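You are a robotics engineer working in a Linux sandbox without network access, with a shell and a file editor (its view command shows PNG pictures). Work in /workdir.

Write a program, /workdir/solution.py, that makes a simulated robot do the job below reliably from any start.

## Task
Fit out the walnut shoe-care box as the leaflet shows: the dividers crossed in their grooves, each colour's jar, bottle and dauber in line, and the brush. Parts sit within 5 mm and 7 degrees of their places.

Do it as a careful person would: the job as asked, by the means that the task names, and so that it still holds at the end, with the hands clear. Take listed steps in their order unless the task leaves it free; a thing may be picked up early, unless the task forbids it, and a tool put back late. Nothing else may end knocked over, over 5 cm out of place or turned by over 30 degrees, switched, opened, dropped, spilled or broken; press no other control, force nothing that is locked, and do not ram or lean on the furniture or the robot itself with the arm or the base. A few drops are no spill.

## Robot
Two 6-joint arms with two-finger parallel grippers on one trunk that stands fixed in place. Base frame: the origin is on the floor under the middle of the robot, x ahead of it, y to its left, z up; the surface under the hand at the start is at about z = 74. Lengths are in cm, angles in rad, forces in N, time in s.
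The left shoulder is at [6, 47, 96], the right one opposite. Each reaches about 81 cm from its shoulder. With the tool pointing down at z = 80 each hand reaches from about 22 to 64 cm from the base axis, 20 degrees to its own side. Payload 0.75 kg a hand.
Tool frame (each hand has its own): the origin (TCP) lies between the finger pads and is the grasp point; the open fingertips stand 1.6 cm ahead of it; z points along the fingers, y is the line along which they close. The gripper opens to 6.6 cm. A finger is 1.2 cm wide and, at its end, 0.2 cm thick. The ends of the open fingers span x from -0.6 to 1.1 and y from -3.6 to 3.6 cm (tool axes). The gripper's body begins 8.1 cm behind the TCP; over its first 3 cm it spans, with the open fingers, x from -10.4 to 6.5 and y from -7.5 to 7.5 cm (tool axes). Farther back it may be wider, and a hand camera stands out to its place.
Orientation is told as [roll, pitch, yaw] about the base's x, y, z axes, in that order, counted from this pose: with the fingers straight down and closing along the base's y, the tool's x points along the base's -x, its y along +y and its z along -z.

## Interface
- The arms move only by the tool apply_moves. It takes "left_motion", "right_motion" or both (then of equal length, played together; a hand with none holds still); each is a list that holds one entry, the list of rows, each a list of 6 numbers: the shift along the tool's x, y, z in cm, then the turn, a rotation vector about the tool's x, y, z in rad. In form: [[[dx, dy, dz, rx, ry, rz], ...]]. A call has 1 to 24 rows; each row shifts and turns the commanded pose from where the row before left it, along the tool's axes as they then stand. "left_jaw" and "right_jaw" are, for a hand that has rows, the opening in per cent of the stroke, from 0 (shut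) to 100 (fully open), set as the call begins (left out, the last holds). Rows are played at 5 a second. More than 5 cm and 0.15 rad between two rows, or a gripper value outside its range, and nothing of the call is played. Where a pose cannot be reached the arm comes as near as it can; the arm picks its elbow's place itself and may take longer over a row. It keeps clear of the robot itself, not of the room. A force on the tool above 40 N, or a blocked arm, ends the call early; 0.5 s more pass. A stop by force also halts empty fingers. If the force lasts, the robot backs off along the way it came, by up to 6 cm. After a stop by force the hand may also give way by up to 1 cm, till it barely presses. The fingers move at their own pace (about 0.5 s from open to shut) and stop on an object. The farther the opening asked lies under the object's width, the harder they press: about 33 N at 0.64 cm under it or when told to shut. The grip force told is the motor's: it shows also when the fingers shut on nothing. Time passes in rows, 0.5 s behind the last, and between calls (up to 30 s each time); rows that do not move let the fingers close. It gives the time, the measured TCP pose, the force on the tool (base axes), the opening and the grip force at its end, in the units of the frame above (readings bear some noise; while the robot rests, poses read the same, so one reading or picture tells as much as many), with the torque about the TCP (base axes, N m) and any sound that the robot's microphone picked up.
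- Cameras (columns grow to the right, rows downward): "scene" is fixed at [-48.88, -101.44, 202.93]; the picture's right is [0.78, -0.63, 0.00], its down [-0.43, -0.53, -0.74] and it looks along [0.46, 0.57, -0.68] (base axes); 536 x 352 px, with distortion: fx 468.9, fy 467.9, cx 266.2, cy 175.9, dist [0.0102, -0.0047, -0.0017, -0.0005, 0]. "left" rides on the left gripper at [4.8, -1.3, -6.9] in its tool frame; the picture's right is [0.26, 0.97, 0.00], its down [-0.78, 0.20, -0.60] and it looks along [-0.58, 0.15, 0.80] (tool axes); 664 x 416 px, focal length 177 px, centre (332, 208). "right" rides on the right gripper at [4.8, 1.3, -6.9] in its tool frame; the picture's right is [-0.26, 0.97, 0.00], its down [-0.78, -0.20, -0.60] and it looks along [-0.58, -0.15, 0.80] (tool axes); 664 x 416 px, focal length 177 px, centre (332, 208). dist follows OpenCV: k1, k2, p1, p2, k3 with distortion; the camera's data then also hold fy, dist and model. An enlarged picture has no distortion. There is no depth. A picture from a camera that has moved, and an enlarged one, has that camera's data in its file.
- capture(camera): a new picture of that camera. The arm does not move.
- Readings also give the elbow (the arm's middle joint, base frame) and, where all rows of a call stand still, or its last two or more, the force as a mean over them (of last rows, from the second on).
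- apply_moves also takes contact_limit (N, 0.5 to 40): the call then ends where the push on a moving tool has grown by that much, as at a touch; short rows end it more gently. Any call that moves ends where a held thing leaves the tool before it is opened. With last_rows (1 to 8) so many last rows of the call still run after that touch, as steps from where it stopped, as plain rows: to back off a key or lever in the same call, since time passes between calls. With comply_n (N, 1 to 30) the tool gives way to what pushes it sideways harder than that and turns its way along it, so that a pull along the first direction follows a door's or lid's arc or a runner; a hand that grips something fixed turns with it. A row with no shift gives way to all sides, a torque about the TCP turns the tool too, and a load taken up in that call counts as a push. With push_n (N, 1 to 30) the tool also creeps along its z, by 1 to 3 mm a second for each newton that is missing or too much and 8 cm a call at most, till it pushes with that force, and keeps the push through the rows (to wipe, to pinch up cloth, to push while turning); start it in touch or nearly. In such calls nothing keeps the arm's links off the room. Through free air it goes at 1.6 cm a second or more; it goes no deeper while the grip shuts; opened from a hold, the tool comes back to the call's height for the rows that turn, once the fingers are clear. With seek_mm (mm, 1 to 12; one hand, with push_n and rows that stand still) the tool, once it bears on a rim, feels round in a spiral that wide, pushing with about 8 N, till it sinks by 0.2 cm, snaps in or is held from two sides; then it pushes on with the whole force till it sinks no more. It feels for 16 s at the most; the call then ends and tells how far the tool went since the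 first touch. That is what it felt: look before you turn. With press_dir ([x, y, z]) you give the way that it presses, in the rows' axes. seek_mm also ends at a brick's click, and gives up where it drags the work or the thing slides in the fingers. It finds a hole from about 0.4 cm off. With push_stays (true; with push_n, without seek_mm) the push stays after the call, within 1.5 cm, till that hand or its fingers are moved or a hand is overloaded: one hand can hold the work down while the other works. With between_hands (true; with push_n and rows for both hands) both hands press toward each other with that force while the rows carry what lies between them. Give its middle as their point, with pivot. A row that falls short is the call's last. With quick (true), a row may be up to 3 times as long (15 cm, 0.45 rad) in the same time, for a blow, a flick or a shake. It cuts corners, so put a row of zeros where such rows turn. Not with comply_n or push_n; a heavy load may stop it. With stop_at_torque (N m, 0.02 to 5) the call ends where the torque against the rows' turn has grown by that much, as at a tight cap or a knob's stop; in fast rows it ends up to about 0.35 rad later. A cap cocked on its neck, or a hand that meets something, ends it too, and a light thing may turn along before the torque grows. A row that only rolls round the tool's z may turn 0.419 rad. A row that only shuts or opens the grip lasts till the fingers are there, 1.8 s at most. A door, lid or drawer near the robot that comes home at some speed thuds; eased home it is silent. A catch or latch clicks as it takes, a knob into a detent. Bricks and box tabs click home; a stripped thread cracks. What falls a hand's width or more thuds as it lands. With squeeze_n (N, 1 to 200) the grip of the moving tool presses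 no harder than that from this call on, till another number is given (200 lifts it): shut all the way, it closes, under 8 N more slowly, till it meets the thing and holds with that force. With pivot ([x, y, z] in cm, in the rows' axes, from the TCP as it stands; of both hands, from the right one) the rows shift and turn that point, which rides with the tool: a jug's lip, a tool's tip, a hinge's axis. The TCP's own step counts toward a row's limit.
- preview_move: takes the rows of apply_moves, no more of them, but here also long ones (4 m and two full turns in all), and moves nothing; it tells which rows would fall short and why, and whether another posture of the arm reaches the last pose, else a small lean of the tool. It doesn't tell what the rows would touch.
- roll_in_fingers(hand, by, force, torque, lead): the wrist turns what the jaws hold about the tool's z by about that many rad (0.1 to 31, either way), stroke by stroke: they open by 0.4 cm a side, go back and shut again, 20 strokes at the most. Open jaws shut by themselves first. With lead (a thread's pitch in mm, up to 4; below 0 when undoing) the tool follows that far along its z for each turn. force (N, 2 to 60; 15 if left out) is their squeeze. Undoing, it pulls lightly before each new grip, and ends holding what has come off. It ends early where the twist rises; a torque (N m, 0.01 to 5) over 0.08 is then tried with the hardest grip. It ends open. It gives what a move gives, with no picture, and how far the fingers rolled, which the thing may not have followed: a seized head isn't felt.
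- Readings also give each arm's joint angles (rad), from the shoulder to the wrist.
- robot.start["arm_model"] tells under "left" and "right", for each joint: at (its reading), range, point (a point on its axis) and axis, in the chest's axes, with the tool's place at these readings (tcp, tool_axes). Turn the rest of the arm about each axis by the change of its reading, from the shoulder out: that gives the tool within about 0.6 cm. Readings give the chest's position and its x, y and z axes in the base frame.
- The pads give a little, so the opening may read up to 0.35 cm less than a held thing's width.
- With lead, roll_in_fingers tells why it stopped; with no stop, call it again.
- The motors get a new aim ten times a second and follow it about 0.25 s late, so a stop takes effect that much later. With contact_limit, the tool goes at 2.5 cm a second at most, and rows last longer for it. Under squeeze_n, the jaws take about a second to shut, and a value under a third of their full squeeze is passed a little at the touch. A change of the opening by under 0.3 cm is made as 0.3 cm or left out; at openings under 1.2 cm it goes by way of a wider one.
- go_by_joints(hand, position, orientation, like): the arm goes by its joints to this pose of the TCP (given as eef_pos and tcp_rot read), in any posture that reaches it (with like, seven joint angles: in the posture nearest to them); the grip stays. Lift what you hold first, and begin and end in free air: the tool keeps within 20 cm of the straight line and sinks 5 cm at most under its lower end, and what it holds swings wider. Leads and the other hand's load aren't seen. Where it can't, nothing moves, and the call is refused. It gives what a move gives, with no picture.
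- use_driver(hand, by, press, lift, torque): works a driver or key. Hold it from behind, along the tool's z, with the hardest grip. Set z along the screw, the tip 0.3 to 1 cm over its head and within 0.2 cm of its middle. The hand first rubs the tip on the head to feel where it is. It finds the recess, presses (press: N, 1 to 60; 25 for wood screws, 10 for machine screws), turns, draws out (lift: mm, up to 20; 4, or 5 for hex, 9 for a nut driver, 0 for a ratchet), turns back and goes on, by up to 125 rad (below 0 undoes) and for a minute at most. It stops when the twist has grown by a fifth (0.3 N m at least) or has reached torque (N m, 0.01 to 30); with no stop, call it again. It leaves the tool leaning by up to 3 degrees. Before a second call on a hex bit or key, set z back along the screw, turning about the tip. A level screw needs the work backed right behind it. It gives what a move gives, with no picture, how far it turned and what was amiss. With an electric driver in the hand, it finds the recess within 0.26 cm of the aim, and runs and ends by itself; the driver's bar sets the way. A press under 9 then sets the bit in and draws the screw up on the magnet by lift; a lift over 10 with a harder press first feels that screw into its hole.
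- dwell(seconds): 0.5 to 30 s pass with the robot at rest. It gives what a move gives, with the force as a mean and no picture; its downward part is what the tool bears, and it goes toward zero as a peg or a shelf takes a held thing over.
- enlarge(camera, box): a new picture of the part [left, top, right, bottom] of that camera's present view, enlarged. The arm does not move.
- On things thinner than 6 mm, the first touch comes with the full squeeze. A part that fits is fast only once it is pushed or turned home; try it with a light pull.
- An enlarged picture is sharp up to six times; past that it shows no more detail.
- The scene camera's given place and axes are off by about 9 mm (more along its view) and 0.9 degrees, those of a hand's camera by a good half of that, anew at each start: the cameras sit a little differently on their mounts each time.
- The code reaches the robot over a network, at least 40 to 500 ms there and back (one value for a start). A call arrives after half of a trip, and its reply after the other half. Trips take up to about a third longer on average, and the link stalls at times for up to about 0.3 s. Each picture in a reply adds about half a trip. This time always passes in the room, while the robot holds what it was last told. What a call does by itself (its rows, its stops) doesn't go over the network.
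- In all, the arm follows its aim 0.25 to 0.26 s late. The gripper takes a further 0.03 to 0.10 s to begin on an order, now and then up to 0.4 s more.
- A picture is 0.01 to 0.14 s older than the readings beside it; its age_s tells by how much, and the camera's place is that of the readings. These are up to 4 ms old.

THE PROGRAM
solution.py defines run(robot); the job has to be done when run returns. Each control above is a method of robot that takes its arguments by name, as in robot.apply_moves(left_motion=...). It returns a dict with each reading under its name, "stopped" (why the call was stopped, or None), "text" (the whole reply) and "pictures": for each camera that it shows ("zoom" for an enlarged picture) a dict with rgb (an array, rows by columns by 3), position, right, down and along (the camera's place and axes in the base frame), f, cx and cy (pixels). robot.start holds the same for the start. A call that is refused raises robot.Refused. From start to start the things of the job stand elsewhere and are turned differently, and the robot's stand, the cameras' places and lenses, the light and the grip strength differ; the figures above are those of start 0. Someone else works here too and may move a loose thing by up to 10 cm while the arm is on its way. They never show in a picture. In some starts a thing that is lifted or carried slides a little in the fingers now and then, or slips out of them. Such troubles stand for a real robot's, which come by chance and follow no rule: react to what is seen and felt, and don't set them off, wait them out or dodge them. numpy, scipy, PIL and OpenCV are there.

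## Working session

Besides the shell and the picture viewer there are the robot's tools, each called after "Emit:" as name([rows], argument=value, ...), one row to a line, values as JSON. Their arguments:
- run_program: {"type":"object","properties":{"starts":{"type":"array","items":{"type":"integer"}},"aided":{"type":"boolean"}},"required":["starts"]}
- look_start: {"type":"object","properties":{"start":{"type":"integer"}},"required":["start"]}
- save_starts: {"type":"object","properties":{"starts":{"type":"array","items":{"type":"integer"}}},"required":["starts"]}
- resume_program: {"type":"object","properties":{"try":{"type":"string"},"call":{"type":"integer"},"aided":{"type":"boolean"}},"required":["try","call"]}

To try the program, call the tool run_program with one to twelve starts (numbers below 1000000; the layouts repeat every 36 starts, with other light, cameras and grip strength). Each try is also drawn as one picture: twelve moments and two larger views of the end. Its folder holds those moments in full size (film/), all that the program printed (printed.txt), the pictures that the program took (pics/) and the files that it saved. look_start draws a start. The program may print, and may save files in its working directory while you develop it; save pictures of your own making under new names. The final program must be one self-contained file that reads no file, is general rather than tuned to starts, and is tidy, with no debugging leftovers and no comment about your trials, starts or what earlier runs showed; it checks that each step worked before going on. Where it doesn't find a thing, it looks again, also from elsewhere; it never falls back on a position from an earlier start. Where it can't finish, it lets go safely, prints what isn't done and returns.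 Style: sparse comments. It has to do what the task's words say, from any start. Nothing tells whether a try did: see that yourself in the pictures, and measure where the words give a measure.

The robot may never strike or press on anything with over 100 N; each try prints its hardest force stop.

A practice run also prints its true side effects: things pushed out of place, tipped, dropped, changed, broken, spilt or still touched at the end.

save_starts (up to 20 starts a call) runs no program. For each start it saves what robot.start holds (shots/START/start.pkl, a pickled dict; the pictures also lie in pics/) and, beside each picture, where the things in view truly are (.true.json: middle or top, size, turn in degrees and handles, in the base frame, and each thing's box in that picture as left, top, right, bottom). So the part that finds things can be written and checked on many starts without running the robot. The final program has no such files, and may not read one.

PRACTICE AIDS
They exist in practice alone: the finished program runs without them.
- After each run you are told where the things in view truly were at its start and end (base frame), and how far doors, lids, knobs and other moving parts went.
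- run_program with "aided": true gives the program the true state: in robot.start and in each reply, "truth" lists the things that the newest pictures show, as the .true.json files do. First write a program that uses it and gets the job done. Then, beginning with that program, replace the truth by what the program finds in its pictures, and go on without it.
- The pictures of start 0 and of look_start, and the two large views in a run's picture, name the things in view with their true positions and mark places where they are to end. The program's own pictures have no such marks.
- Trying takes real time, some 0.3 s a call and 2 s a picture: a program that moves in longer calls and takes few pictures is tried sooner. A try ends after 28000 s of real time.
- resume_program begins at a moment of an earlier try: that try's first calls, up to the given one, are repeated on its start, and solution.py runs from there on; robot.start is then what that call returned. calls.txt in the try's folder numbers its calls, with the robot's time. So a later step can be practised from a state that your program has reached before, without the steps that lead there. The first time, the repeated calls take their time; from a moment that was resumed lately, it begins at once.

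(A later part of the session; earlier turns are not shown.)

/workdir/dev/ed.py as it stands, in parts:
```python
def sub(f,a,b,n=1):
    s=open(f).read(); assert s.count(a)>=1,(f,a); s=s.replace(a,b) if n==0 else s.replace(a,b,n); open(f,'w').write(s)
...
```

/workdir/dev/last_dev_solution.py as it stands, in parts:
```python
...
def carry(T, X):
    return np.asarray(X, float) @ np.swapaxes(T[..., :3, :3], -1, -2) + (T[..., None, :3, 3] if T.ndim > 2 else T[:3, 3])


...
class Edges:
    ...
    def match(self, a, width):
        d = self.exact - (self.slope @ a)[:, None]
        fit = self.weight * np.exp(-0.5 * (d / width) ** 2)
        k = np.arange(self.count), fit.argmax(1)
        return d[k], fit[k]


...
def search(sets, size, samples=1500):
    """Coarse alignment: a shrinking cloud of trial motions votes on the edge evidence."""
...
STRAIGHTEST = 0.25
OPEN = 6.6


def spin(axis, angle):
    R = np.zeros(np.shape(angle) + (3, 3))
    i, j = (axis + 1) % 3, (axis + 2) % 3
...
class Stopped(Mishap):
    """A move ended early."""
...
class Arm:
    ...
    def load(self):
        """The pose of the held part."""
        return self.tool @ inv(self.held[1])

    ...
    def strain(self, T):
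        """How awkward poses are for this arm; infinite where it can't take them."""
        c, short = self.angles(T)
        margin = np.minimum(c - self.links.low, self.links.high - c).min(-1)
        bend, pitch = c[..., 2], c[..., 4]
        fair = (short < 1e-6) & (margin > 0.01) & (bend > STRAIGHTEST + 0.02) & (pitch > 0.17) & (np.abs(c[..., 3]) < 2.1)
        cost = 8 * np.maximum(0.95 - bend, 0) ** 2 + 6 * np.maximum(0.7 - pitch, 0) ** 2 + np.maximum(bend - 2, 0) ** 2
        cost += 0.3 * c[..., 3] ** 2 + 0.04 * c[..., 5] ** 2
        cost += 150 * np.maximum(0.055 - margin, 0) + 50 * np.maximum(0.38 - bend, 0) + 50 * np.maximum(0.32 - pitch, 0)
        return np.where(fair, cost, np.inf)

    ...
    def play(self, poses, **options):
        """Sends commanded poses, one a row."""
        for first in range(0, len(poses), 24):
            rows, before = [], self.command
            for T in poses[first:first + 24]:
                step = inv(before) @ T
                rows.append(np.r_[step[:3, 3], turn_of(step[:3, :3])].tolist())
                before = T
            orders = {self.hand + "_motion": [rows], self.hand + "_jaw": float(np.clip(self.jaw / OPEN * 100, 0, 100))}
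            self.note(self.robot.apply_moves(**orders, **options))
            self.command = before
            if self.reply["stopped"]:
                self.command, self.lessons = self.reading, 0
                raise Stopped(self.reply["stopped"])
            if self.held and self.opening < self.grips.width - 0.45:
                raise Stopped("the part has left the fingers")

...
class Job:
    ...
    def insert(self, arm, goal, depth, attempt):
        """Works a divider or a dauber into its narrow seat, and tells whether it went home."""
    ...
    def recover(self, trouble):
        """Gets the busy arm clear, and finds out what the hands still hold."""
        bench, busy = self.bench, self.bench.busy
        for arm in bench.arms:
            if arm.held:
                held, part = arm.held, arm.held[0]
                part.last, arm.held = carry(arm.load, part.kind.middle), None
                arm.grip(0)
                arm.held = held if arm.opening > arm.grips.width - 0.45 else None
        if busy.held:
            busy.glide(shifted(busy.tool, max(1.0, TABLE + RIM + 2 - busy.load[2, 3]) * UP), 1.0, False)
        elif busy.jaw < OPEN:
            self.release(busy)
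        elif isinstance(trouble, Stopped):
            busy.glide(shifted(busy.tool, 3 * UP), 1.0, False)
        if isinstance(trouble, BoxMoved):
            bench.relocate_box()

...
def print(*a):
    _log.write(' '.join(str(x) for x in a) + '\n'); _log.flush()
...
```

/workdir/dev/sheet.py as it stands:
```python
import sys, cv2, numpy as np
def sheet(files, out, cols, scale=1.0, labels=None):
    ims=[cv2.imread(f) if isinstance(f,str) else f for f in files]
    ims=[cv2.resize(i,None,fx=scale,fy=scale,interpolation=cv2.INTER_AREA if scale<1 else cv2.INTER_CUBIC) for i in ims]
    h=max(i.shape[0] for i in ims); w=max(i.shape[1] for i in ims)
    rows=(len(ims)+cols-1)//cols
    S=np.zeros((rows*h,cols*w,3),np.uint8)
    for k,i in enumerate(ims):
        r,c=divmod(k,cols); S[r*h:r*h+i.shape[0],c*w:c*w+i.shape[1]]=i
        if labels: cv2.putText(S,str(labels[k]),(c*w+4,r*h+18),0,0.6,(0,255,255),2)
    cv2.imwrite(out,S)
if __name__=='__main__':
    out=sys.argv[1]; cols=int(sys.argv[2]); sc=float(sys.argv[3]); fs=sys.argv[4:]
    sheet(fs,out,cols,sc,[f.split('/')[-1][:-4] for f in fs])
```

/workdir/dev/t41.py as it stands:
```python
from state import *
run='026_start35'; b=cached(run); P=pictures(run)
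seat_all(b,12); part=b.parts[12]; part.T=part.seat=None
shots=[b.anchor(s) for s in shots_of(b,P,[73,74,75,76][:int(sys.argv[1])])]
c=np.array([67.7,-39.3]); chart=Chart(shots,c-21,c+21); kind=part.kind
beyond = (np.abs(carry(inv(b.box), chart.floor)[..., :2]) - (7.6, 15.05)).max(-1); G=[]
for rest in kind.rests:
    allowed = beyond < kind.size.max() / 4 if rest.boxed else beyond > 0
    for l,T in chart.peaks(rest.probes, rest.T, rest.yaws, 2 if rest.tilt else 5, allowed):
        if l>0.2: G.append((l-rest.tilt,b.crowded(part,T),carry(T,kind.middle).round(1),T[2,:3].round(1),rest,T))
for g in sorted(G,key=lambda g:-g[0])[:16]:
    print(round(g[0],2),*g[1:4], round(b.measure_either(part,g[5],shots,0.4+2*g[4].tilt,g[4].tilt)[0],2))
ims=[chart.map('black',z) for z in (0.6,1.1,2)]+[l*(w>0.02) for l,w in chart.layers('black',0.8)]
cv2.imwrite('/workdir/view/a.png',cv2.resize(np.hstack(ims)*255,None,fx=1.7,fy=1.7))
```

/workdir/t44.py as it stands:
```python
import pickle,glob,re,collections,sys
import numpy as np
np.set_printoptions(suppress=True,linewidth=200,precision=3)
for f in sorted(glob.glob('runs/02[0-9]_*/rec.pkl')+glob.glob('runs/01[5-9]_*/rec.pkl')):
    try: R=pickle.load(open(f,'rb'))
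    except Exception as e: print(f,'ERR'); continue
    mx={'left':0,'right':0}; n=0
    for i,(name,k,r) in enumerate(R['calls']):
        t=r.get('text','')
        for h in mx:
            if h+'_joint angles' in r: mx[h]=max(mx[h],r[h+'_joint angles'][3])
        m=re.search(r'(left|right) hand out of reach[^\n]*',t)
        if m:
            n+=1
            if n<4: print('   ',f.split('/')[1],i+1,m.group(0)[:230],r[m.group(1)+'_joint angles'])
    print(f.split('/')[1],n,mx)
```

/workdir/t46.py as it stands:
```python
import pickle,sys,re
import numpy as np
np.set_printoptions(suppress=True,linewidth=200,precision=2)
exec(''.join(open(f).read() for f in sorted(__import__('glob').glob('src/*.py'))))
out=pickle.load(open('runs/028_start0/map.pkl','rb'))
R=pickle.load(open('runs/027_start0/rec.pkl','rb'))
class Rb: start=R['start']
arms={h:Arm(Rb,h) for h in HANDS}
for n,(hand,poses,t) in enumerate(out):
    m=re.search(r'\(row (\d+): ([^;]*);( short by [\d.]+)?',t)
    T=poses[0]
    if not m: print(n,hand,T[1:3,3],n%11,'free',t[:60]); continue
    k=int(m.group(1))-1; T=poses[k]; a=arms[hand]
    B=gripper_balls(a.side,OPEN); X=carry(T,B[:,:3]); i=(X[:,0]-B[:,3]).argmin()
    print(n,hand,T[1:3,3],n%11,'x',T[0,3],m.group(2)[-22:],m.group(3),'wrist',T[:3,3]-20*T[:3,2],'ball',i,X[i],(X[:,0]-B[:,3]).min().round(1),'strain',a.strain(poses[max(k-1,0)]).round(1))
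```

```bash
cd /workdir && cat > t45.py <<'EOF'
import pickle,sys
import numpy as np
np.set_printoptions(suppress=True,linewidth=200,precision=2)
R=pickle.load(open('runs/027_start33/rec.pkl','rb'))
for i in list(range(128,139))+list(range(143,156)):
    name,k,r=R['calls'][i]
    if 'right_motion' in k:
        rows=np.array(k['right_motion'][0]); print(i+1,len(rows),rows.sum(0),r['right_eef_pos'],[l[:150] for l in r['text'].split('\n') if ':' not in l[:24] ])
EOF
python3 t45.py
```

```text
129 8 [ 1.42 -0.54  2.62  0.02  0.    0.01] [26.9, -24.18, 80.44] ["right joints allow a turn about the tool's z of: [0.698, -0.698]"]
130 2 [-0.29  0.32 -0.32 -0.   -0.01 -0.  ] [26.83, -24.31, 80.47] ["right joints allow a turn about the tool's z of: [0.698, -0.698]"]
131 8 [ 1.02 -0.39  1.48  0.01  0.01  0.  ] [26.91, -24.28, 80.27] ["right hand out of reach, approached as far as the arm can: row 4 (row 4: the arm would meet the robot's body; short by 0.5 cm and 0.0 rad)", "right joints allow a turn about the tool's z of: [0.698, 0.0]"]
132 9 [ 0.45 -0.12  0.56  0.    0.01 -0.  ] [26.99, -24.17, 80.31] ["right hand out of reach, approached as far as the arm can: row 5 (row 5: the arm would meet the robot's body; short by 0.3 cm and 0.0 rad)", "right joints allow a turn about the tool's z of: [0.698, 0.0]"]
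133 9 [ 0.33 -0.15  0.26  0.    0.01 -0.  ] [26.93, -24.18, 80.32] ["right joints allow a turn about the tool's z of: [0.698, 0.0]"]
134 2 [-0.92  0.19 -1.55  0.01 -0.01 -0.01] [26.43, -24.69, 81.01] ["right joints allow a turn about the tool's z of: [0.873, -5.061]"]
135 3 [-0.41  0.15 -0.55 -0.01  0.02  0.01] [26.43, -24.4, 81.77] ["right joints allow a turn about the tool's z of: [1.047, -5.061]"]
136 2 [-0.41  0.1  -0.64 -0.    0.01  0.  ] [26.46, -24.35, 82.53] ["right joints allow a turn about the tool's z of: [1.047, -4.887]"]
137 2 [0. 0. 0. 0. 0. 0.] [26.47, -24.33, 82.56] ["right joints allow a turn about the tool's z of: [1.047, -4.887]"]
138 2 [0. 0. 0. 0. 0. 0.] [26.51, -24.31, 82.58] ["right joints allow a turn about the tool's z of: [1.047, -4.887]"]
139 11 [-1.83  0.21 -3.5  -0.    0.01 -0.02] [26.36, -24.03, 86.42] ["right joints allow a turn about the tool's z of: [1.396, -4.712]"]
144 10 [-1.48  0.4   2.46 -0.01 -0.    0.  ] [25.93, -24.09, 80.91] ["right joints allow a turn about the tool's z of: [0.698, 0.0]"]
145 2 [ 0.64  0.08 -0.82 -0.01 -0.01  0.01] [25.7, -24.82, 80.95] ["right joints allow a turn about the tool's z of: [4.014, -1.92]"]
146 4 [-0.06 -0.37 -0.08  0.03 -0.02 -0.  ] [25.72, -24.57, 81.09] ["right joints allow a turn about the tool's z of: [4.189, -1.92]"]
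147 3 [ 0.09 -0.09 -0.13  0.02 -0.02  0.01] [25.63, -24.55, 81.16] ["right joints allow a turn about the tool's z of: [4.189, -1.92]"]
148 20 [-1.37  0.42  2.36 -0.04  0.06 -0.02] [25.67, -24.45, 80.44] ["right joints allow a turn about the tool's z of: [0.698, -0.698]"]
149 16 [-0.05 -0.56  0.43  0.01  0.01 -0.  ] [25.53, -24.3, 80.24] ["right joints allow a turn about the tool's z of: [0.698, 0.0]"]
150 17 [-0.55  0.62  0.26 -0.02 -0.01 -0.01] [25.23, -24.61, 80.25] ["right joints allow a turn about the tool's z of: [0.698, -0.698]"]
151 4 [ 1.13 -0.31 -1.78  0.04 -0.07  0.02] [24.84, -24.9, 81.43] ["right joints allow a turn about the tool's z of: [4.363, -1.571]"]
152 4 [ 0.54 -0.23 -1.22  0.04 -0.08  0.01] [24.65, -24.61, 82.62] ["right joints allow a turn about the tool's z of: [4.712, -1.222]"]
153 4 [ 0.55 -0.28 -1.25  0.03 -0.07  0.01] [24.8, -24.37, 83.93] ["right joints allow a turn about the tool's z of: [5.061, -1.047]"]
154 2 [0. 0. 0. 0. 0. 0.] [24.98, -24.22, 83.99] ["right joints allow a turn about the tool's z of: [5.061, -1.047]"]
155 2 [0. 0. 0. 0. 0. 0.] [24.95, -24.17, 83.99] ["right joints allow a turn about the tool's z of: [5.061, -1.047]"]
156 9 [ 0.04 -0.59 -4.47 -0.02 -0.09 -0.07] [23.97, -23.92, 88.09] ["right joints allow a turn about the tool's z of: [5.236, -0.698]"]
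```

```bash
cd /workdir && cat dev/ed.py && python3 - <<'EOF'
import sys; sys.path.insert(0,'dev')
from ed import *
sub(D,'''OPEN = 6.6
''','''OPEN = 6.6
DECK = np.array([14.0, 82.0])  # x and z of the front edge of the robot's own body
WRIST = np.array([(5, 0, -8, 2), (-8, 0, -10.8, 2.8), (0, 5.9, -6, 2.3), (0, -5.9, -6, 2.3), (0, 5.2, -9.6, 2.6), (0, -5.2, -9.6, 2.6),
                  (0, 0, -14, 4), (0, 0, -20, 4)])
''')
sub(D,'''        fair = (short < 1e-6) & (margin > 0.01) & (bend > STRAIGHTEST + 0.02) & (pitch > 0.17) & (np.abs(c[..., 3]) < 2.1)
''','''        deck = (np.linalg.norm(np.maximum(carry(T, WRIST[:, :3])[..., ::2] - DECK, 0), axis=-1) - WRIST[:, 3]).min(-1)
        fair = (short < 1e-6) & (margin > 0.01) & (bend > STRAIGHTEST + 0.02) & (pitch > 0.17) & (np.abs(c[..., 3]) < 2.1) & (deck > 3.8)
''')
sub(D,'''        cost += 0.3 * c[..., 3] ** 2 + 0.04 * c[..., 5] ** 2
''','''        cost += 0.3 * c[..., 3] ** 2 + 0.04 * c[..., 5] ** 2 + 2 * np.maximum(5.3 - deck, 0) ** 2
''')
sub(D,'''            if self.reply["stopped"]:
                self.command, self.lessons = self.reading, 0
                raise Stopped(self.reply["stopped"])
''','''            if self.reply["stopped"] or "out of reach" in self.reply["text"]:
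                self.command, self.lessons = self.reading, 0
                raise Stopped(self.reply["stopped"] or "a pose is out of reach")
''')
sub(J,'''        bench, busy = self.bench, self.bench.busy
        for arm in bench.arms:
            if arm.held:
                held,''','''        bench, busy = self.bench, self.bench.busy
        if isinstance(trouble, Stopped):
            self.planner.failures.append((busy.hand, busy.tool))
        for arm in bench.arms:
            if arm.held:
                held,''')
EOF
grep -n "find\|pick\|MISHAP\|picture" runs/027_start33/log.txt | sed -n 56,130p | cut -c1-170; cat t41.py
```

```text
def sub(f,a,b,n=1):
    s=open(f).read(); assert s.count(a)>=1,(f,a); s=s.replace(a,b) if n==0 else s.replace(a,b,n); open(f,'w').write(s)
A,S,V,D,W,B,P,J=['/workdir/src/'+n+'.py' for n in 'a_geometry b_shapes c_vision d_arm e_world f_bench g_plan h_job'.split()]
112:  pick short divider right score 0.61 off [ 0.03 -0.15 -0.11  0.    0.   -0.01] lean 32 cost 2.2  
115:MISHAP the fingers missed the short divider opening 0.0 [ 26.5 -23.5  82.6]
116:   [call 143 picture 36]
118:  pick short divider right score 0.77 off [-0.05 -0.01 -0.06  0.    0.    0.  ] lean -32 cost 2.6  
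121:MISHAP the fingers missed the short divider opening 0.0 [ 25.5 -23.8  84.1]
122:   [call 160 picture 37]
124:   [call 162 picture 38]
126:   [call 165 picture 39]
128:   find short divider 28 1.45 0.53 [ 26.22 -19.71  74.89   0.16  -0.75  -0.64]
129:   [call 167 picture 40]
131:   [call 169 picture 41]
133:   [call 172 picture 42]
135:   find short divider 28 1.5 0.55 [ 32.76 -18.81  74.26  -0.15  -0.75  -0.64]
136:   [call 174 picture 43]
138:   [call 176 picture 44]
140:   [call 178 picture 45]
142:   find short divider 28 1.49 0.65 [ 26.35 -19.43  74.29  -0.     1.    -0.07]
143:   [call 180 picture 46]
145:   [call 182 picture 47]
147:   [call 185 picture 48]
149:   find short divider 28 1.5 0.56 [ 32.59 -19.26  75.27  -0.18  -0.71  -0.68]
150:   [call 187 picture 49]
152:   [call 189 picture 50]
154:   [call 191 picture 51]
156:   find short divider 28 1.43 0.61 [ 26.34 -19.35  74.41   0.    -1.     0.07]cat: t41.py: No such file or directory
```

```bash
cd /workdir && ls dev | tr '\n' ' '; cat dev/t41.py; cat dev/lib.py; cat dev/pics.py; python3 - <<'EOF'
import pickle
R=pickle.load(open('runs/027_start33/rec.pkl','rb'))
n=0
for i,(name,k,r) in enumerate(R['calls']):
    if name=='capture':
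        n+=1
        if n in (35,36,37,38,39,40,45): print(n,[(t['name'],t.get('middle'),t.get('turn')) for t in r['truth'] if 'short' in t['name']])
EOF
```

```text
Tw.npy boxfits.pkl cache cmd_exp.py drop.py e1.py ed.py exp_base.py grounds.pkl hook.py joints.py judge.py last_dev_solution.py lib.py m1.py m2.pkl m2.py m3.py main_exp.py main_map.py meas.py mounts.pkl moved.py pics.py plot.py poses16.pkl scene1.npy scenes.py shades.pkl sheet.py state.py survey_exp.py t1.py t10.py t11.py t12.py t13.py t14.py t15.py t16.py t17.py t18.py t19.py t2.py t20.py t21.py t22.py t23.py t24.py t25.py t26.py t27.py t28.py t3.py t30.py t31.py t32.py t33.py t34.py t35.py t36.py t37.py t38.py t39.py t4.py t40.py t41.py t42.py t43.py t5.py t6.py t7.py t8.py t9.py views9.py from state import *
run='026_start35'; b=cached(run); P=pictures(run)
seat_all(b,12); part=b.parts[12]; part.T=part.seat=None
shots=[b.anchor(s) for s in shots_of(b,P,[73,74,75,76][:int(sys.argv[1])])]
c=np.array([67.7,-39.3]); chart=Chart(shots,c-21,c+21); kind=part.kind
beyond = (np.abs(carry(inv(b.box), chart.floor)[..., :2]) - (7.6, 15.05)).max(-1); G=[]
for rest in kind.rests:
    allowed = beyond < kind.size.max() / 4 if rest.boxed else beyond > 0
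    for l,T in chart.peaks(rest.probes, rest.T, rest.yaws, 2 if rest.tilt else 5, allowed):
        if l>0.2: G.append((l-rest.tilt,b.crowded(part,T),carry(T,kind.middle).round(1),T[2,:3].round(1),rest,T))
for g in sorted(G,key=lambda g:-g[0])[:16]:
    print(round(g[0],2),*g[1:4], round(b.measure_either(part,g[5],shots,0.4+2*g[4].tilt,g[4].tilt)[0],2))
ims=[chart.map('black',z) for z in (0.6,1.1,2)]+[l*(w>0.02) for l,w in chart.layers('black',0.8)]
cv2.imwrite('/workdir/view/a.png',cv2.resize(np.hstack(ims)*255,None,fx=1.7,fy=1.7))
import glob,sys,pickle,time,json
_src=''.join(open(f).read() for f in sorted(glob.glob('/workdir/src/*.py')))
open('/tmp/all.py','w').write(_src)
exec(compile(_src,'/tmp/all.py','exec'))
sys.path.insert(0,'/workdir/dev')
from sheet import sheet
np.set_printoptions(suppress=True,precision=3,linewidth=190)
def camT(p): return pose(p['position'],Rotation.from_matrix(np.array([p['right'],p['down'],p['along']]).T).as_matrix())
def rd(r,h): return pose(r[h+'_eef_pos'],Rotation.from_euler('xyz',r[h+'_tcp_rot']).as_matrix()@DOWN_TOOL)
def draw(view,items,scale=2,crop=None):
    im=np.clip(view.rgb[...,::-1],0,255).astype(np.uint8).copy()
    im[view.free<.5]//=2
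    im=cv2.resize(im,None,fx=scale,fy=scale,interpolation=cv2.INTER_CUBIC)
    allu=[]
    for it in items:
        shape,T=it[:2]; col=it[2] if len(it)>2 else (0,255,255)
        E=shape.edges(carry(inv(T),view.eye),T[2,:3]); u=(view.project(carry(T,E[:,:3]))+.5)*scale
        allu.append(u)
        for x,y in u.astype(int):
            if 0<=x<im.shape[1] and 0<=y<im.shape[0]: im[y,x]=col; im[y-1,x]=col
    if crop is not None:
        u=np.concatenate(allu); u=u[u[:,0]>-1000]; c=np.median(u,0) if len(u) else np.zeros(2)
        w,h=crop; x=int(np.clip(c[0]-w/2,0,max(0,im.shape[1]-w))); y=int(np.clip(c[1]-h/2,0,max(0,im.shape[0]-h)))
        im=im[y:y+h,x:x+w]
    return im
import pickle,sys,cv2,numpy as np,glob
d=glob.glob('/workdir/runs/'+sys.argv[1]+'*')[0]; R=pickle.load(open(d+'/rec.pkl','rb'))
P=[r for n,k,r in R['calls'] if n in('capture','enlarge')]
ims=[]; opts=[a for a in sys.argv[2:] if '=' in a]; o=dict(a.split('=') for a in opts); sc=float(o.get('s',1.5)); cols=int(o.get('c',2))
for k in [int(a) for a in sys.argv[2:] if '=' not in a]:
    r=P[k-1]; im=cv2.imdecode(list(r['pictures'].values())[0]['rgb'],1)[...,::-1]
    im=np.clip(255*(im/255.)**.75,0,255).astype(np.uint8)
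    im=cv2.resize(im,None,fx=sc,fy=sc,interpolation=cv2.INTER_CUBIC)
    if o.get('e','1')=='1':
      for i,u in enumerate(R.get('fits',{}).get(k,[])[-4:]):
        for x,y in ((u+.5)*sc).astype(int):
            if 0<x<im.shape[1] and 0<y<im.shape[0]: im[y-1:y+1,x]=[(0,255,255),(255,0,255),(255,255,0),(0,255,0)][i%4]
    im=im[:int(float(o.get('h',300))*sc),int(float(o.get('x0',60))*sc):int(float(o.get('x1',604))*sc)].copy()
    cv2.putText(im,str(k),(5,20),0,.7,(255,255,255),2); ims.append(im)
    if 't' in o: print(k,[(t['name'][:14],t['centre'],t['yaw'],t['tilt']) for t in r.get('truth',[]) if o['t'] in t['name']])
ims+=[ims[0]*0]*(-len(ims)%cols)
cv2.imwrite('/workdir/view/a.png',np.vstack([np.hstack(ims[i:i+cols]) for i in range(0,len(ims),cols)]))
35 [('short divider', None, None), ('short divider', None, None), ('short divider', None, None)]
36 [('short divider', None, None), ('short divider', None, None), ('short divider', None, None)]
37 [('short divider', None, None), ('short divider', None, None), ('short divider', None, None)]
38 [('short divider', None, None), ('short divider', None, None), ('short divider', None, None)]
39 [('short divider', None, None), ('short divider', None, None), ('short divider', None, None)]
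40 [('short divider', None, None), ('short divider', None, None), ('short divider', None, None)]
45 [('short divider', None, None), ('short divider', None, None), ('short divider', None, None)]
```

```bash
cd /workdir && python3 dev/pics.py 027_start33 36 37 38 39 t=short s=1.4 c=2 h=340
```

```text
36 [('short divider', [49.9, -5.7, 76.7], -1.0, 0), ('short divider', [49.9, -11.5, 76.7], -1.0, 0), ('short divider', [29.4, -23.1, 76.5], 5.0, 0)]
37 [('short divider', [49.9, -5.7, 76.7], -1.0, 0), ('short divider', [49.9, -11.5, 76.7], -1.0, 0), ('short divider', [29.4, -23.1, 76.5], 5.0, 0)]
38 [('short divider', [49.9, -5.7, 76.7], -1.0, 0), ('short divider', [49.9, -11.5, 76.7], -1.0, 0), ('short divider', [29.4, -23.1, 76.5], 5.0, 0)]
39 [('short divider', [49.9, -5.7, 76.7], -1.0, 0), ('short divider', [49.9, -11.5, 76.7], -1.0, 0), ('short divider', [29.4, -23.1, 76.5], 5.0, 0)]
```

View /workdir/view/a.png

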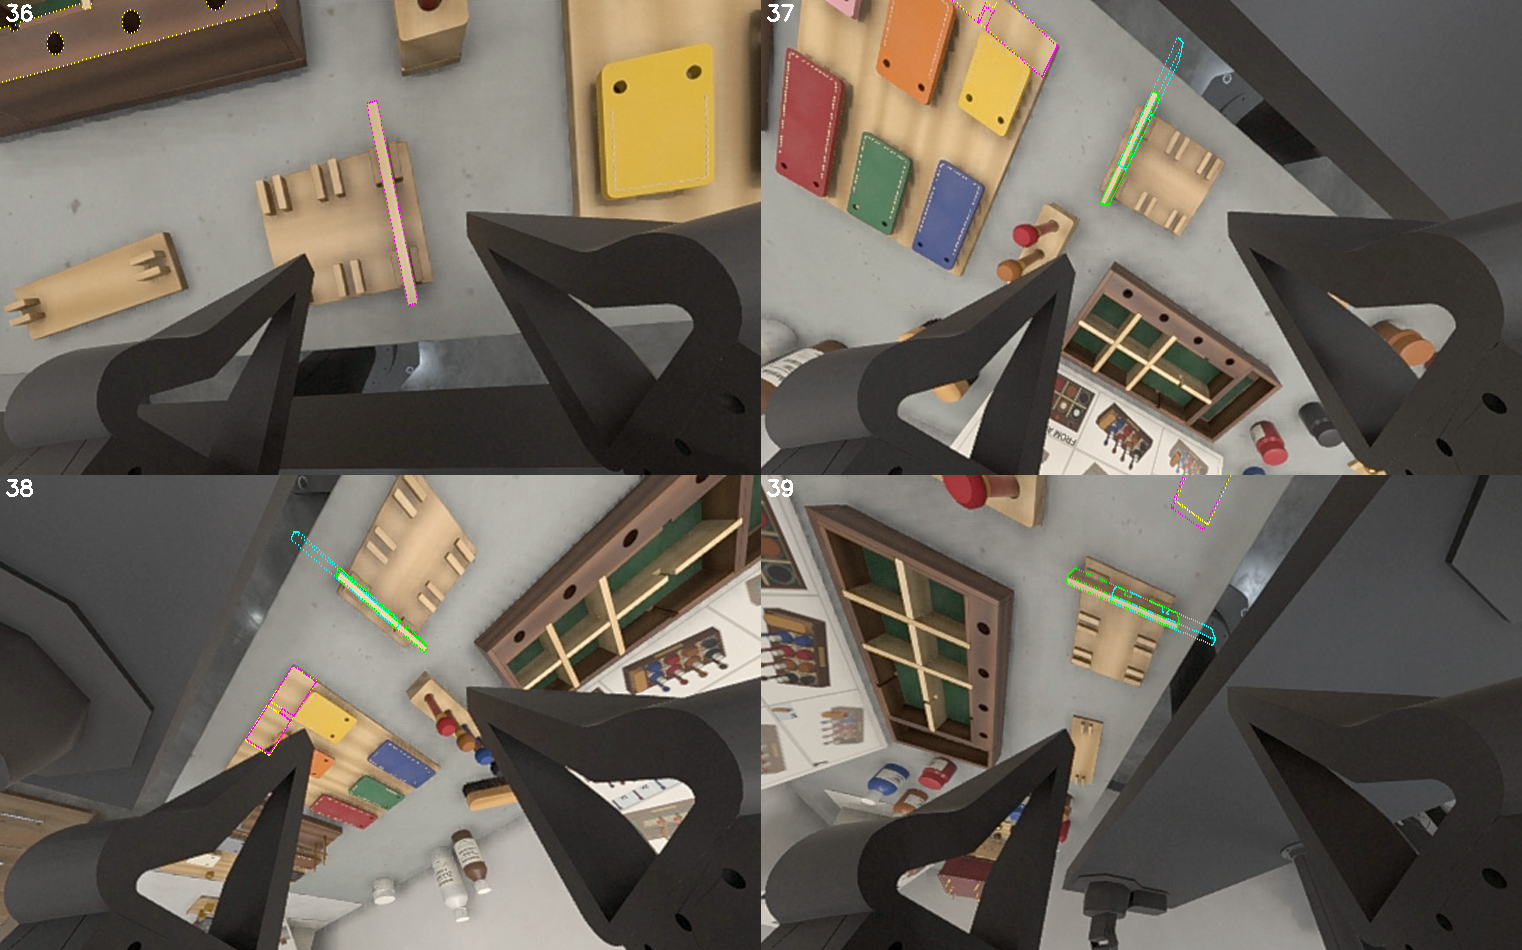

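```bash
cd /workdir && mv t44.py t45.py t46.py t47.py dev/ && grep -n "def seat_all" -A12 dev/state.py; cat > dev/t48.py <<'EOF'
import glob,re,pickle
for d in sorted(glob.glob('/workdir/runs/02[1-7]_*')):
    try: L=open(d+'/log.txt').read().split('\n')
    except: continue
    pic=0; R=None; last=None
    for l in L:
        m=re.search(r'picture (\d+)',l)
        if m: pic=int(m.group(1))
        if l.startswith('MISHAP') or l.startswith('UNSEATED') or 'MISSING' in l or l.startswith('DROP'): last=(pic,l[:45])
        m=re.match(r'\s+find (\D+) (\d+) (.*)',l)
        if m and int(m.group(2))>1:
            R=R or [r for n,k,r in pickle.load(open(d+'/rec.pkl','rb'))['calls'] if n=='capture']
            w=m.group(1).split()
            tr=[(t['centre'],t['tilt']) for t in R[pic-1].get('truth',[]) if all(x in t['name'] for x in w)]
            print(d[14:],last,pic,m.group(1),m.group(3)[:40],tr[-3:])
EOF
python3 dev/t48.py | cut -c1-230
```

```text
61:def seat_all(b,n):
62-    seats=[s for step in STEPS for s in step][:n]
63-    for s in seats:
64-        p=next(p for p in b.parts if p.kind is s.kind and p.seat is None); b.put(p,b.where(s)); p.seat=s
021_start11 None 23 red dauber 0.61 0.12 [60.17  3.95 77.29 -0.79  0.04 [([47.0, -22.5, 79.8], 0)]
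021_start11 None 24 red dauber 0.6 0.12 [60.53  3.71 76.96 -0.79  0.04  [([47.0, -22.5, 79.8], 0)]
021_start11 None 25 red dauber 1.12 0.36 [ 46.22 -23.17  79.25   0.     [([47.0, -22.5, 79.8], 0)]
021_start11 (65, 'MISHAP stopped in row 8 (left hand): the held') 68 red bottle 1.93 0.66 [30.24 27.43 78.    0.    0.   [([31.0, 27.5, 78.2], 0)]
021_start3 (49, "MISHAP the black jar isn't where it was openi") 52 black jar 1.51 0.49 [60.84 18.19 76.55  0.    0.   [([60.6, 18.2, 76.6], 0)]
021_start3 (156, 'MISHAP the part has left the fingers opening ') 159 black dauber 1.18 0.39 [64.55 11.49 74.19 -1.    0.   [([56.3, -0.7, 79.7], 76)]
021_start7 (21, 'MISHAP stopped in row 7 (left hand): the held') 24 long divider 1.36 0.51 [33.43 -5.96 76.56  0.    0.   [([33.6, -5.9, 76.5], 0)]
021_start7 (55, 'MISHAP stopped in row 7 (left hand): the held') 58 blue bottle 2.04 0.74 [32.04 25.05 78.1   0.    0.   [([32.1, 25.0, 78.2], 0)]
021_start7 (125, 'MISHAP the part has left the fingers opening ') 128 black dauber 1.03 0.32 [68.71 -5.04 74.51 -1.   -0.   [([64.1, 0.7, 74.9], 87)]
021_start8 (66, 'MISHAP stopped in row 7 (left hand): the held') 69 black bottle 2.01 0.72 [42.71 25.7  78.04  0.    0.   [([42.4, 26.1, 78.2], 0)]
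022_start15 (25, 'MISHAP stopped in row 6 (left hand): the held') 28 long divider 2.01 0.74 [43.69  9.32 74.4   0.    1.   [([43.9, 9.6, 74.3], 90)]
022_start16 (32, 'MISHAP stopped in row 7 (right hand): the hel') 35 short divider 1.74 0.64 [ 34.8  -33.64  76.53   0.     [([50.6, -6.2, 76.7], 0), ([50.5, -0.4, 76.7], 0), ([35.3, -33.5, 76.5], 0)]
022_start16 (50, 'MISHAP stopped in row 6 (left hand): the held') 53 brown jar 1.76 0.55 [29.38 17.47 76.58  0.    0.   [([30.1, 17.4, 76.6], 0)]
022_start16 (57, "MISHAP the black jar isn't where it was openi") 60 black jar 1.72 0.6 [72.2  32.96 76.44  0.    0.    [([72.8, 33.0, 76.6], 0)]
022_start19 (80, "MISHAP the red dauber isn't where it was open") 83 red dauber 1.43 0.49 [ 46.17 -21.86  79.73   0.     [([45.8, -22.8, 79.8], 8)]
022_start3 (40, 'MISHAP stopped in row 6 (left hand): the held') 43 blue jar 1.81 0.56 [45.02 18.43 76.55  0.    0.   [([44.7, 18.4, 76.6], 0)]
023_start15 (49, 'MISHAP stopped in row 7 (left hand): the held') 52 brown jar 1.81 0.6 [45.74 37.07 76.59  0.    0.    [([45.8, 37.2, 76.6], 0)]
023_start15 (83, "MISHAP the black dauber doesn't go down openi") 90 black dauber 1.16 0.38 [ 53.81 -13.32  75.05  -1.     [([59.1, -1.2, 79.1], 85)]
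023_start16 (57, 'MISHAP stopped in row 8 (right hand): the hel') 60 red bottle 1.87 0.65 [35.67 13.41 78.16  0.    0.   [([36.4, 13.5, 78.2], 0)]
023_start26 (29, 'MISHAP stopped in row 5 (right hand): the hel') 32 short divider 1.6 0.57 [ 47.88 -33.58  76.09   0.      [([50.2, -12.8, 76.7], 0), ([48.2, -34.0, 76.3], 6), ([41.2, -39.2, 76.5], 0)]
023_start26 (79, "MISHAP the blue dauber isn't where it was ope") 82 blue dauber 1.43 0.44 [ 70.55 -35.95  79.93   0.     []
023_start26 (95, 'MISHAP stopped in row 8 (right hand): the hel') 98 brush 1.58 0.55 [ 57.   -29.25  76.56   0.     []
023_start3 (49, "MISHAP the black jar isn't where it was openi") 52 black jar 1.61 0.57 [71.66 26.87 76.53  0.    0.   [([71.5, 26.9, 76.6], 0)]
023_start7 (50, "MISHAP the long divider can't be put down as ") 55 red jar 1.63 0.51 [61.28  0.74 76.52  0.    0.   [([61.5, 0.7, 76.6], 0)]
023_start7 (64, "MISHAP the long divider isn't where it was op") 67 long divider 1.36 0.38 [ 57.73 -21.21  75.22  -0.03   [([58.4, -21.9, 74.3], 90)]
024_start28 (43, "MISHAP the red jar isn't where it was opening") 46 red jar 1.75 0.56 [61.83 14.15 76.45  0.    0.   [([61.4, 14.9, 76.6], 0)]
024_start29 (46, "MISHAP the blue jar isn't where it was openin") 49 blue jar 1.79 0.54 [43.78 20.96 76.57  0.    0.   [([43.9, 21.0, 76.6], 0)]
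024_start7 (40, 'MISHAP stopped in row 5 (left hand): the held') 43 blue jar 1.86 0.62 [41.61 22.13 76.53  0.    0.   [([41.7, 22.1, 76.6], 0)]
025_start30 (21, 'MISHAP dropped opening 6.57 [ 28.9 -13.   82.') 24 long divider 1.96 0.81 [ 29.69 -16.11  74.31   0.     [([30.7, -15.6, 74.3], 90)]
025_start30 (21, 'MISHAP dropped opening 6.57 [ 28.9 -13.   82.') 27 long divider 1.97 0.8 [ 29.7  -16.11  74.38  -0.    - [([30.7, -15.6, 74.3], 90)]
025_start30 (21, 'MISHAP dropped opening 6.57 [ 28.9 -13.   82.') 30 long divider 1.96 0.8 [ 29.7  -16.11  74.39  -0.    - [([30.7, -15.6, 74.3], 90)]
025_start30 (21, 'MISHAP dropped opening 6.57 [ 28.9 -13.   82.') 33 long divider 1.97 0.81 [ 29.71 -16.11  74.38  -0.     [([30.7, -15.6, 74.3], 90)]
025_start30 (21, 'MISHAP dropped opening 6.57 [ 28.9 -13.   82.') 36 long divider 1.91 0.78 [ 29.71 -16.12  74.38  -0.     [([30.7, -15.6, 74.3], 90)]
025_start31 (30, 'MISHAP dropped opening 6.6 [ 28.5 -23.3  82.3') 33 short divider 2.1 0.79 [ 29.86 -19.99  74.37  -0.02    [([30.0, -19.9, 74.3], 90), ([28.1, -29.5, 76.5], 0), ([27.9, -33.7, 76.5], 0)]
026_start0 (39, 'MISHAP something has moved opening 6.59 [38.7') 42 short divider 1.63 0.7 [26.93 -8.52 75.96 -0.34  0.94  [([42.0, -10.9, 76.7], 0), ([42.0, -5.2, 76.7], 0), ([42.1, 0.6, 77.2], 3)]
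026_start30 (21, 'MISHAP dropped opening 6.57 [ 28.  -13.8  82.') 24 long divider 1.94 0.78 [ 30.06 -17.12  74.46  -0.     [([31.1, -16.6, 74.3], 90)]
026_start30 (31, "MISHAP the long divider isn't where it was op") 34 long divider 1.96 0.75 [ 33.67 -17.17  74.39   0.     [([34.7, -16.7, 74.3], 90)]
026_start30 (80, "MISHAP the black bottle isn't where it was op") 83 black bottle 1.86 0.67 [55.88 -3.31 78.12  0.    0.   [([56.8, -2.6, 78.2], 0)]
026_start32 (53, 'MISHAP dropped opening 6.6 [49.9 27.7 85.8]') 56 blue bottle 1.69 0.63 [50.22 26.8  76.15 -1.    0.   [([50.0, 27.0, 76.3], 90)]
026_start33 (30, "MISHAP the box isn't where it was opening 6.6") 36 short divider 2.25 0.89 [ 29.79 -23.56  76.47   0.     [([36.8, -10.3, 74.3], 90), ([52.8, -11.1, 76.7], 0), ([29.3, -23.4, 76.5], 0)]
026_start33 (42, "MISHAP the short divider isn't where it was o") 45 short divider 2.04 0.76 [ 37.38 -10.34  74.18   0.01   [([36.8, -10.3, 74.3], 90), ([52.7, -11.2, 76.7], 0), ([52.3, -5.4, 76.7], 0)]
026_start33 (57, 'MISHAP dropped opening 6.56 [43.3 29.9 82.4]') 60 black jar 1.64 0.54 [41.39 25.89 76.6   0.    0.   [([40.7, 26.1, 76.6], 0)]
026_start35 (37, "MISHAP the blue jar isn't where it was openin") 40 blue jar 1.83 0.6 [49.21 23.99 76.51  0.    0.    [([49.2, 23.7, 76.6], 0)]
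026_start35 (72, 'MISHAP dropped opening 6.59 [ 66.4 -40.3  88.') 75 black dauber 0.98 0.26 [ 56.01 -31.44  74.2   -1.     [([66.5, -44.7, 74.9], 87)]
026_start35 (72, 'MISHAP dropped opening 6.59 [ 66.4 -40.3  88.') 76 black dauber 1.08 0.4 [ 51.85 -24.73  76.01  -1.      [([66.5, -44.7, 74.9], 87)]
026_start35 (72, 'MISHAP dropped opening 6.59 [ 66.4 -40.3  88.') 88 black dauber 1.03 0.25 [ 62.97 -35.64  75.18  -1.     [([66.5, -44.7, 74.9], 87)]
026_start35 (72, 'MISHAP dropped opening 6.59 [ 66.4 -40.3  88.') 89 black dauber 0.9 0.17 [ 61.48 -35.1   74.79  -1.    - [([66.5, -44.7, 74.9], 87)]
026_start35 (72, 'MISHAP dropped opening 6.59 [ 66.4 -40.3  88.') 90 black dauber 0.97 0.26 [ 27.42 -17.54  78.85  -0.52   [([66.5, -44.7, 74.9], 87)]
026_start35 (72, 'MISHAP dropped opening 6.59 [ 66.4 -40.3  88.') 91 black dauber 1.58 0.64 [ 66.8  -44.25  74.86  -1.     [([66.5, -44.7, 74.9], 87)]
027_start1 (32, 'MISHAP dropped opening 6.6 [ 25.5 -19.5  82.1') 35 short divider 1.89 0.79 [ 27.99 -23.42  74.54  -0.01   [([27.7, -23.2, 74.7], 73), ([31.9, -29.9, 76.5], 0), ([32.7, -34.0, 76.5], 0)]
027_start1 (91, 'MISHAP dropped opening 6.6 [ 59.3 -32.   90.2') 94 black dauber 1.45 0.59 [ 57.9  -26.54  74.83  -1.     [([57.6, -26.4, 74.9], 87)]
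027_start2 (46, 'MISHAP stopped in row 13 (left hand): the hel') 49 black jar 1.16 0.32 [38.54  8.45 78.09  0.    0.   [([39.4, 8.3, 79.0], 51)]
027_start2 (46, 'MISHAP stopped in row 13 (left hand): the hel') 50 black jar 1.16 0.32 [38.03  8.47 77.69  0.    0.   [([39.4, 8.3, 79.0], 51)]
027_start2 (46, 'MISHAP stopped in row 13 (left hand): the hel') 51 black jar 1.16 0.31 [38.03  8.49 77.69  0.    0.   [([39.4, 8.3, 79.0], 51)]
027_start2 (46, 'MISHAP stopped in row 13 (left hand): the hel') 52 black jar 1.16 0.31 [38.04  8.48 77.69  0.    0.   [([39.4, 8.3, 79.0], 51)]
027_start2 (46, 'MISHAP stopped in row 13 (left hand): the hel') 53 black jar 1.15 0.32 [38.04  8.42 77.67  0.    0.   [([39.4, 8.3, 79.0], 51)]
027_start2 (46, 'MISHAP stopped in row 13 (left hand): the hel') 65 black jar 1.28 0.34 [38.02  8.5  77.77  0.    0.   [([39.4, 8.3, 79.0], 51)]
027_start2 (46, 'MISHAP stopped in row 13 (left hand): the hel') 72 black jar 1.32 0.44 [38.22  8.54 77.8   0.    0.   [([39.4, 8.3, 79.0], 51)]
027_start2 (74, "MISHAP the black jar isn't where it was openi") 77 black jar 1.03 0.37 [38.54  7.83 77.87  0.    0.   [([39.2, 7.8, 79.0], 45)]
027_start2 (74, "MISHAP the black jar isn't where it was openi") 78 black jar 1.04 0.36 [38.28  7.8  78.42  0.    0.   [([39.2, 7.8, 79.0], 45)]
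027_start2 (74, "MISHAP the black jar isn't where it was openi") 79 black jar 1.05 0.35 [38.29  7.81 78.43  0.    0.   [([39.2, 7.8, 79.0], 45)]
027_start2 (74, "MISHAP the black jar isn't where it was openi") 80 black jar 1.03 0.36 [38.27  7.8  78.42  0.    0.   [([39.2, 7.8, 79.0], 45)]
027_start2 (74, "MISHAP the black jar isn't where it was openi") 81 black jar 1.04 0.35 [38.32  7.77 78.39  0.    0.   [([39.2, 7.8, 79.0], 45)]
027_start2 (74, "MISHAP the black jar isn't where it was openi") 93 black jar 0.97 0.3 [37.94  7.75 77.92  0.    0.    [([39.2, 7.8, 79.0], 45)]
027_start2 (74, "MISHAP the black jar isn't where it was openi") 100 black jar 0.98 0.34 [37.88  7.85 77.65  0.    0.   [([39.2, 7.8, 79.0], 45)]
027_start2 (74, "MISHAP the black jar isn't where it was openi") 101 black jar 0.99 0.34 [38.36  8.13 78.23  0.    0.   [([39.2, 7.8, 79.0], 45)]
027_start2 (74, "MISHAP the black jar isn't where it was openi") 102 black jar 1.01 0.33 [38.36  8.14 78.19  0.    0.   [([39.2, 7.8, 79.0], 45)]
027_start2 (74, "MISHAP the black jar isn't where it was openi") 103 black jar 0.99 0.34 [37.91  7.71 77.72  0.    0.   [([39.2, 7.8, 79.0], 45)]
027_start2 (74, "MISHAP the black jar isn't where it was openi") 104 black jar 0.98 0.31 [37.95  7.73 77.94  0.    0.   [([39.2, 7.8, 79.0], 45)]
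027_start2 (74, "MISHAP the black jar isn't where it was openi") 116 black jar 0.93 0.27 [38.38  8.12 77.89  0.    0.   [([39.2, 7.8, 79.0], 45)]
027_start2 (74, "MISHAP the black jar isn't where it was openi") 119 black jar 1.04 0.39 [38.11  7.79 78.54 -0.1   0.04 [([39.2, 7.8, 79.0], 45)]
027_start2 (74, "MISHAP the black jar isn't where it was openi") 120 black jar 1.02 0.39 [19.72  0.88 77.48 -0.92  0.08 [([39.2, 7.8, 79.0], 45)]
027_start2 (74, "MISHAP the black jar isn't where it was openi") 121 black jar 1.01 0.32 [37.9   7.91 77.43  0.    0.   [([39.2, 7.8, 79.0], 45)]
027_start2 (74, "MISHAP the black jar isn't where it was openi") 122 black jar 1.03 0.32 [37.91  7.92 77.41  0.    0.   [([39.2, 7.8, 79.0], 45)]
027_start2 (74, "MISHAP the black jar isn't where it was openi") 123 black jar 0.99 0.32 [37.91  7.92 77.42  0.    0.   [([39.2, 7.8, 79.0], 45)]
027_start2 (74, "MISHAP the black jar isn't where it was openi") 135 black jar 1.0 0.33 [38.16  7.67 77.99  0.    0.    [([39.2, 7.8, 79.0], 45)]
027_start33 (36, 'MISHAP the fingers missed the short divider o') 39 short divider 1.45 0.53 [ 26.22 -19.71  74.89   0.16   [([49.9, -5.7, 76.7], 0), ([49.9, -11.5, 76.7], 0), ([29.4, -23.1, 76.5], 0)]
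027_start33 (36, 'MISHAP the fingers missed the short divider o') 42 short divider 1.5 0.55 [ 32.76 -18.81  74.26  -0.15  - [([49.9, -5.7, 76.7], 0), ([49.9, -11.5, 76.7], 0), ([29.4, -23.1, 76.5], 0)]
027_start33 (36, 'MISHAP the fingers missed the short divider o') 45 short divider 1.49 0.65 [ 26.35 -19.43  74.29  -0.     [([49.9, -5.7, 76.7], 0), ([49.9, -11.5, 76.7], 0), ([29.4, -23.1, 76.5], 0)]
027_start33 (36, 'MISHAP the fingers missed the short divider o') 48 short divider 1.5 0.56 [ 32.59 -19.26  75.27  -0.18  - [([49.9, -5.7, 76.7], 0), ([49.9, -11.5, 76.7], 0), ([29.4, -23.1, 76.5], 0)]
027_start33 (36, 'MISHAP the fingers missed the short divider o') 51 short divider 1.43 0.61 [ 26.34 -19.35  74.41   0.     [([49.9, -5.7, 76.7], 0), ([49.9, -11.5, 76.7], 0), ([29.4, -23.1, 76.5], 0)]
027_start36 (98, 'MISHAP dropped opening 6.6 [ 60.9 -36.   82.1') 101 brush 1.55 0.56 [ 62.3  -30.2   75.79   0.02   []
027_start36 (103, 'MISHAP stopped in row 7 (right hand): the hel') 106 brush 1.3 0.47 [ 62.2  -31.68  75.82   0.03    []
027_start37 (22, 'MISHAP dropped opening 6.55 [ 33.2 -10.3  82.') 25 long divider 1.63 0.64 [30.52 -7.97 74.69 -0.    0.97 [([30.3, -7.8, 74.7], 75)]
027_start37 (27, 'MISHAP the fingers missed the long divider op') 30 long divider 1.49 0.66 [30.52 -7.98 74.69  0.   -0.97 [([30.3, -7.8, 74.7], 75)]
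027_start37 (31, 'MISHAP the fingers missed the long divider op') 34 long divider 1.35 0.65 [30.53 -7.97 74.66  0.   -0.97 [([30.3, -7.8, 74.7], 75)]
027_start37 (35, 'MISHAP the fingers missed the long divider op') 38 long divider 1.29 0.68 [30.51 -7.97 74.68  0.   -0.97 [([30.3, -7.8, 74.7], 75)]
027_start37 (39, 'MISHAP the fingers missed the long divider op') 42 long divider 1.28 0.69 [30.56 -7.89 74.89 -0.01  0.9  [([30.3, -7.8, 74.7], 75)]
```

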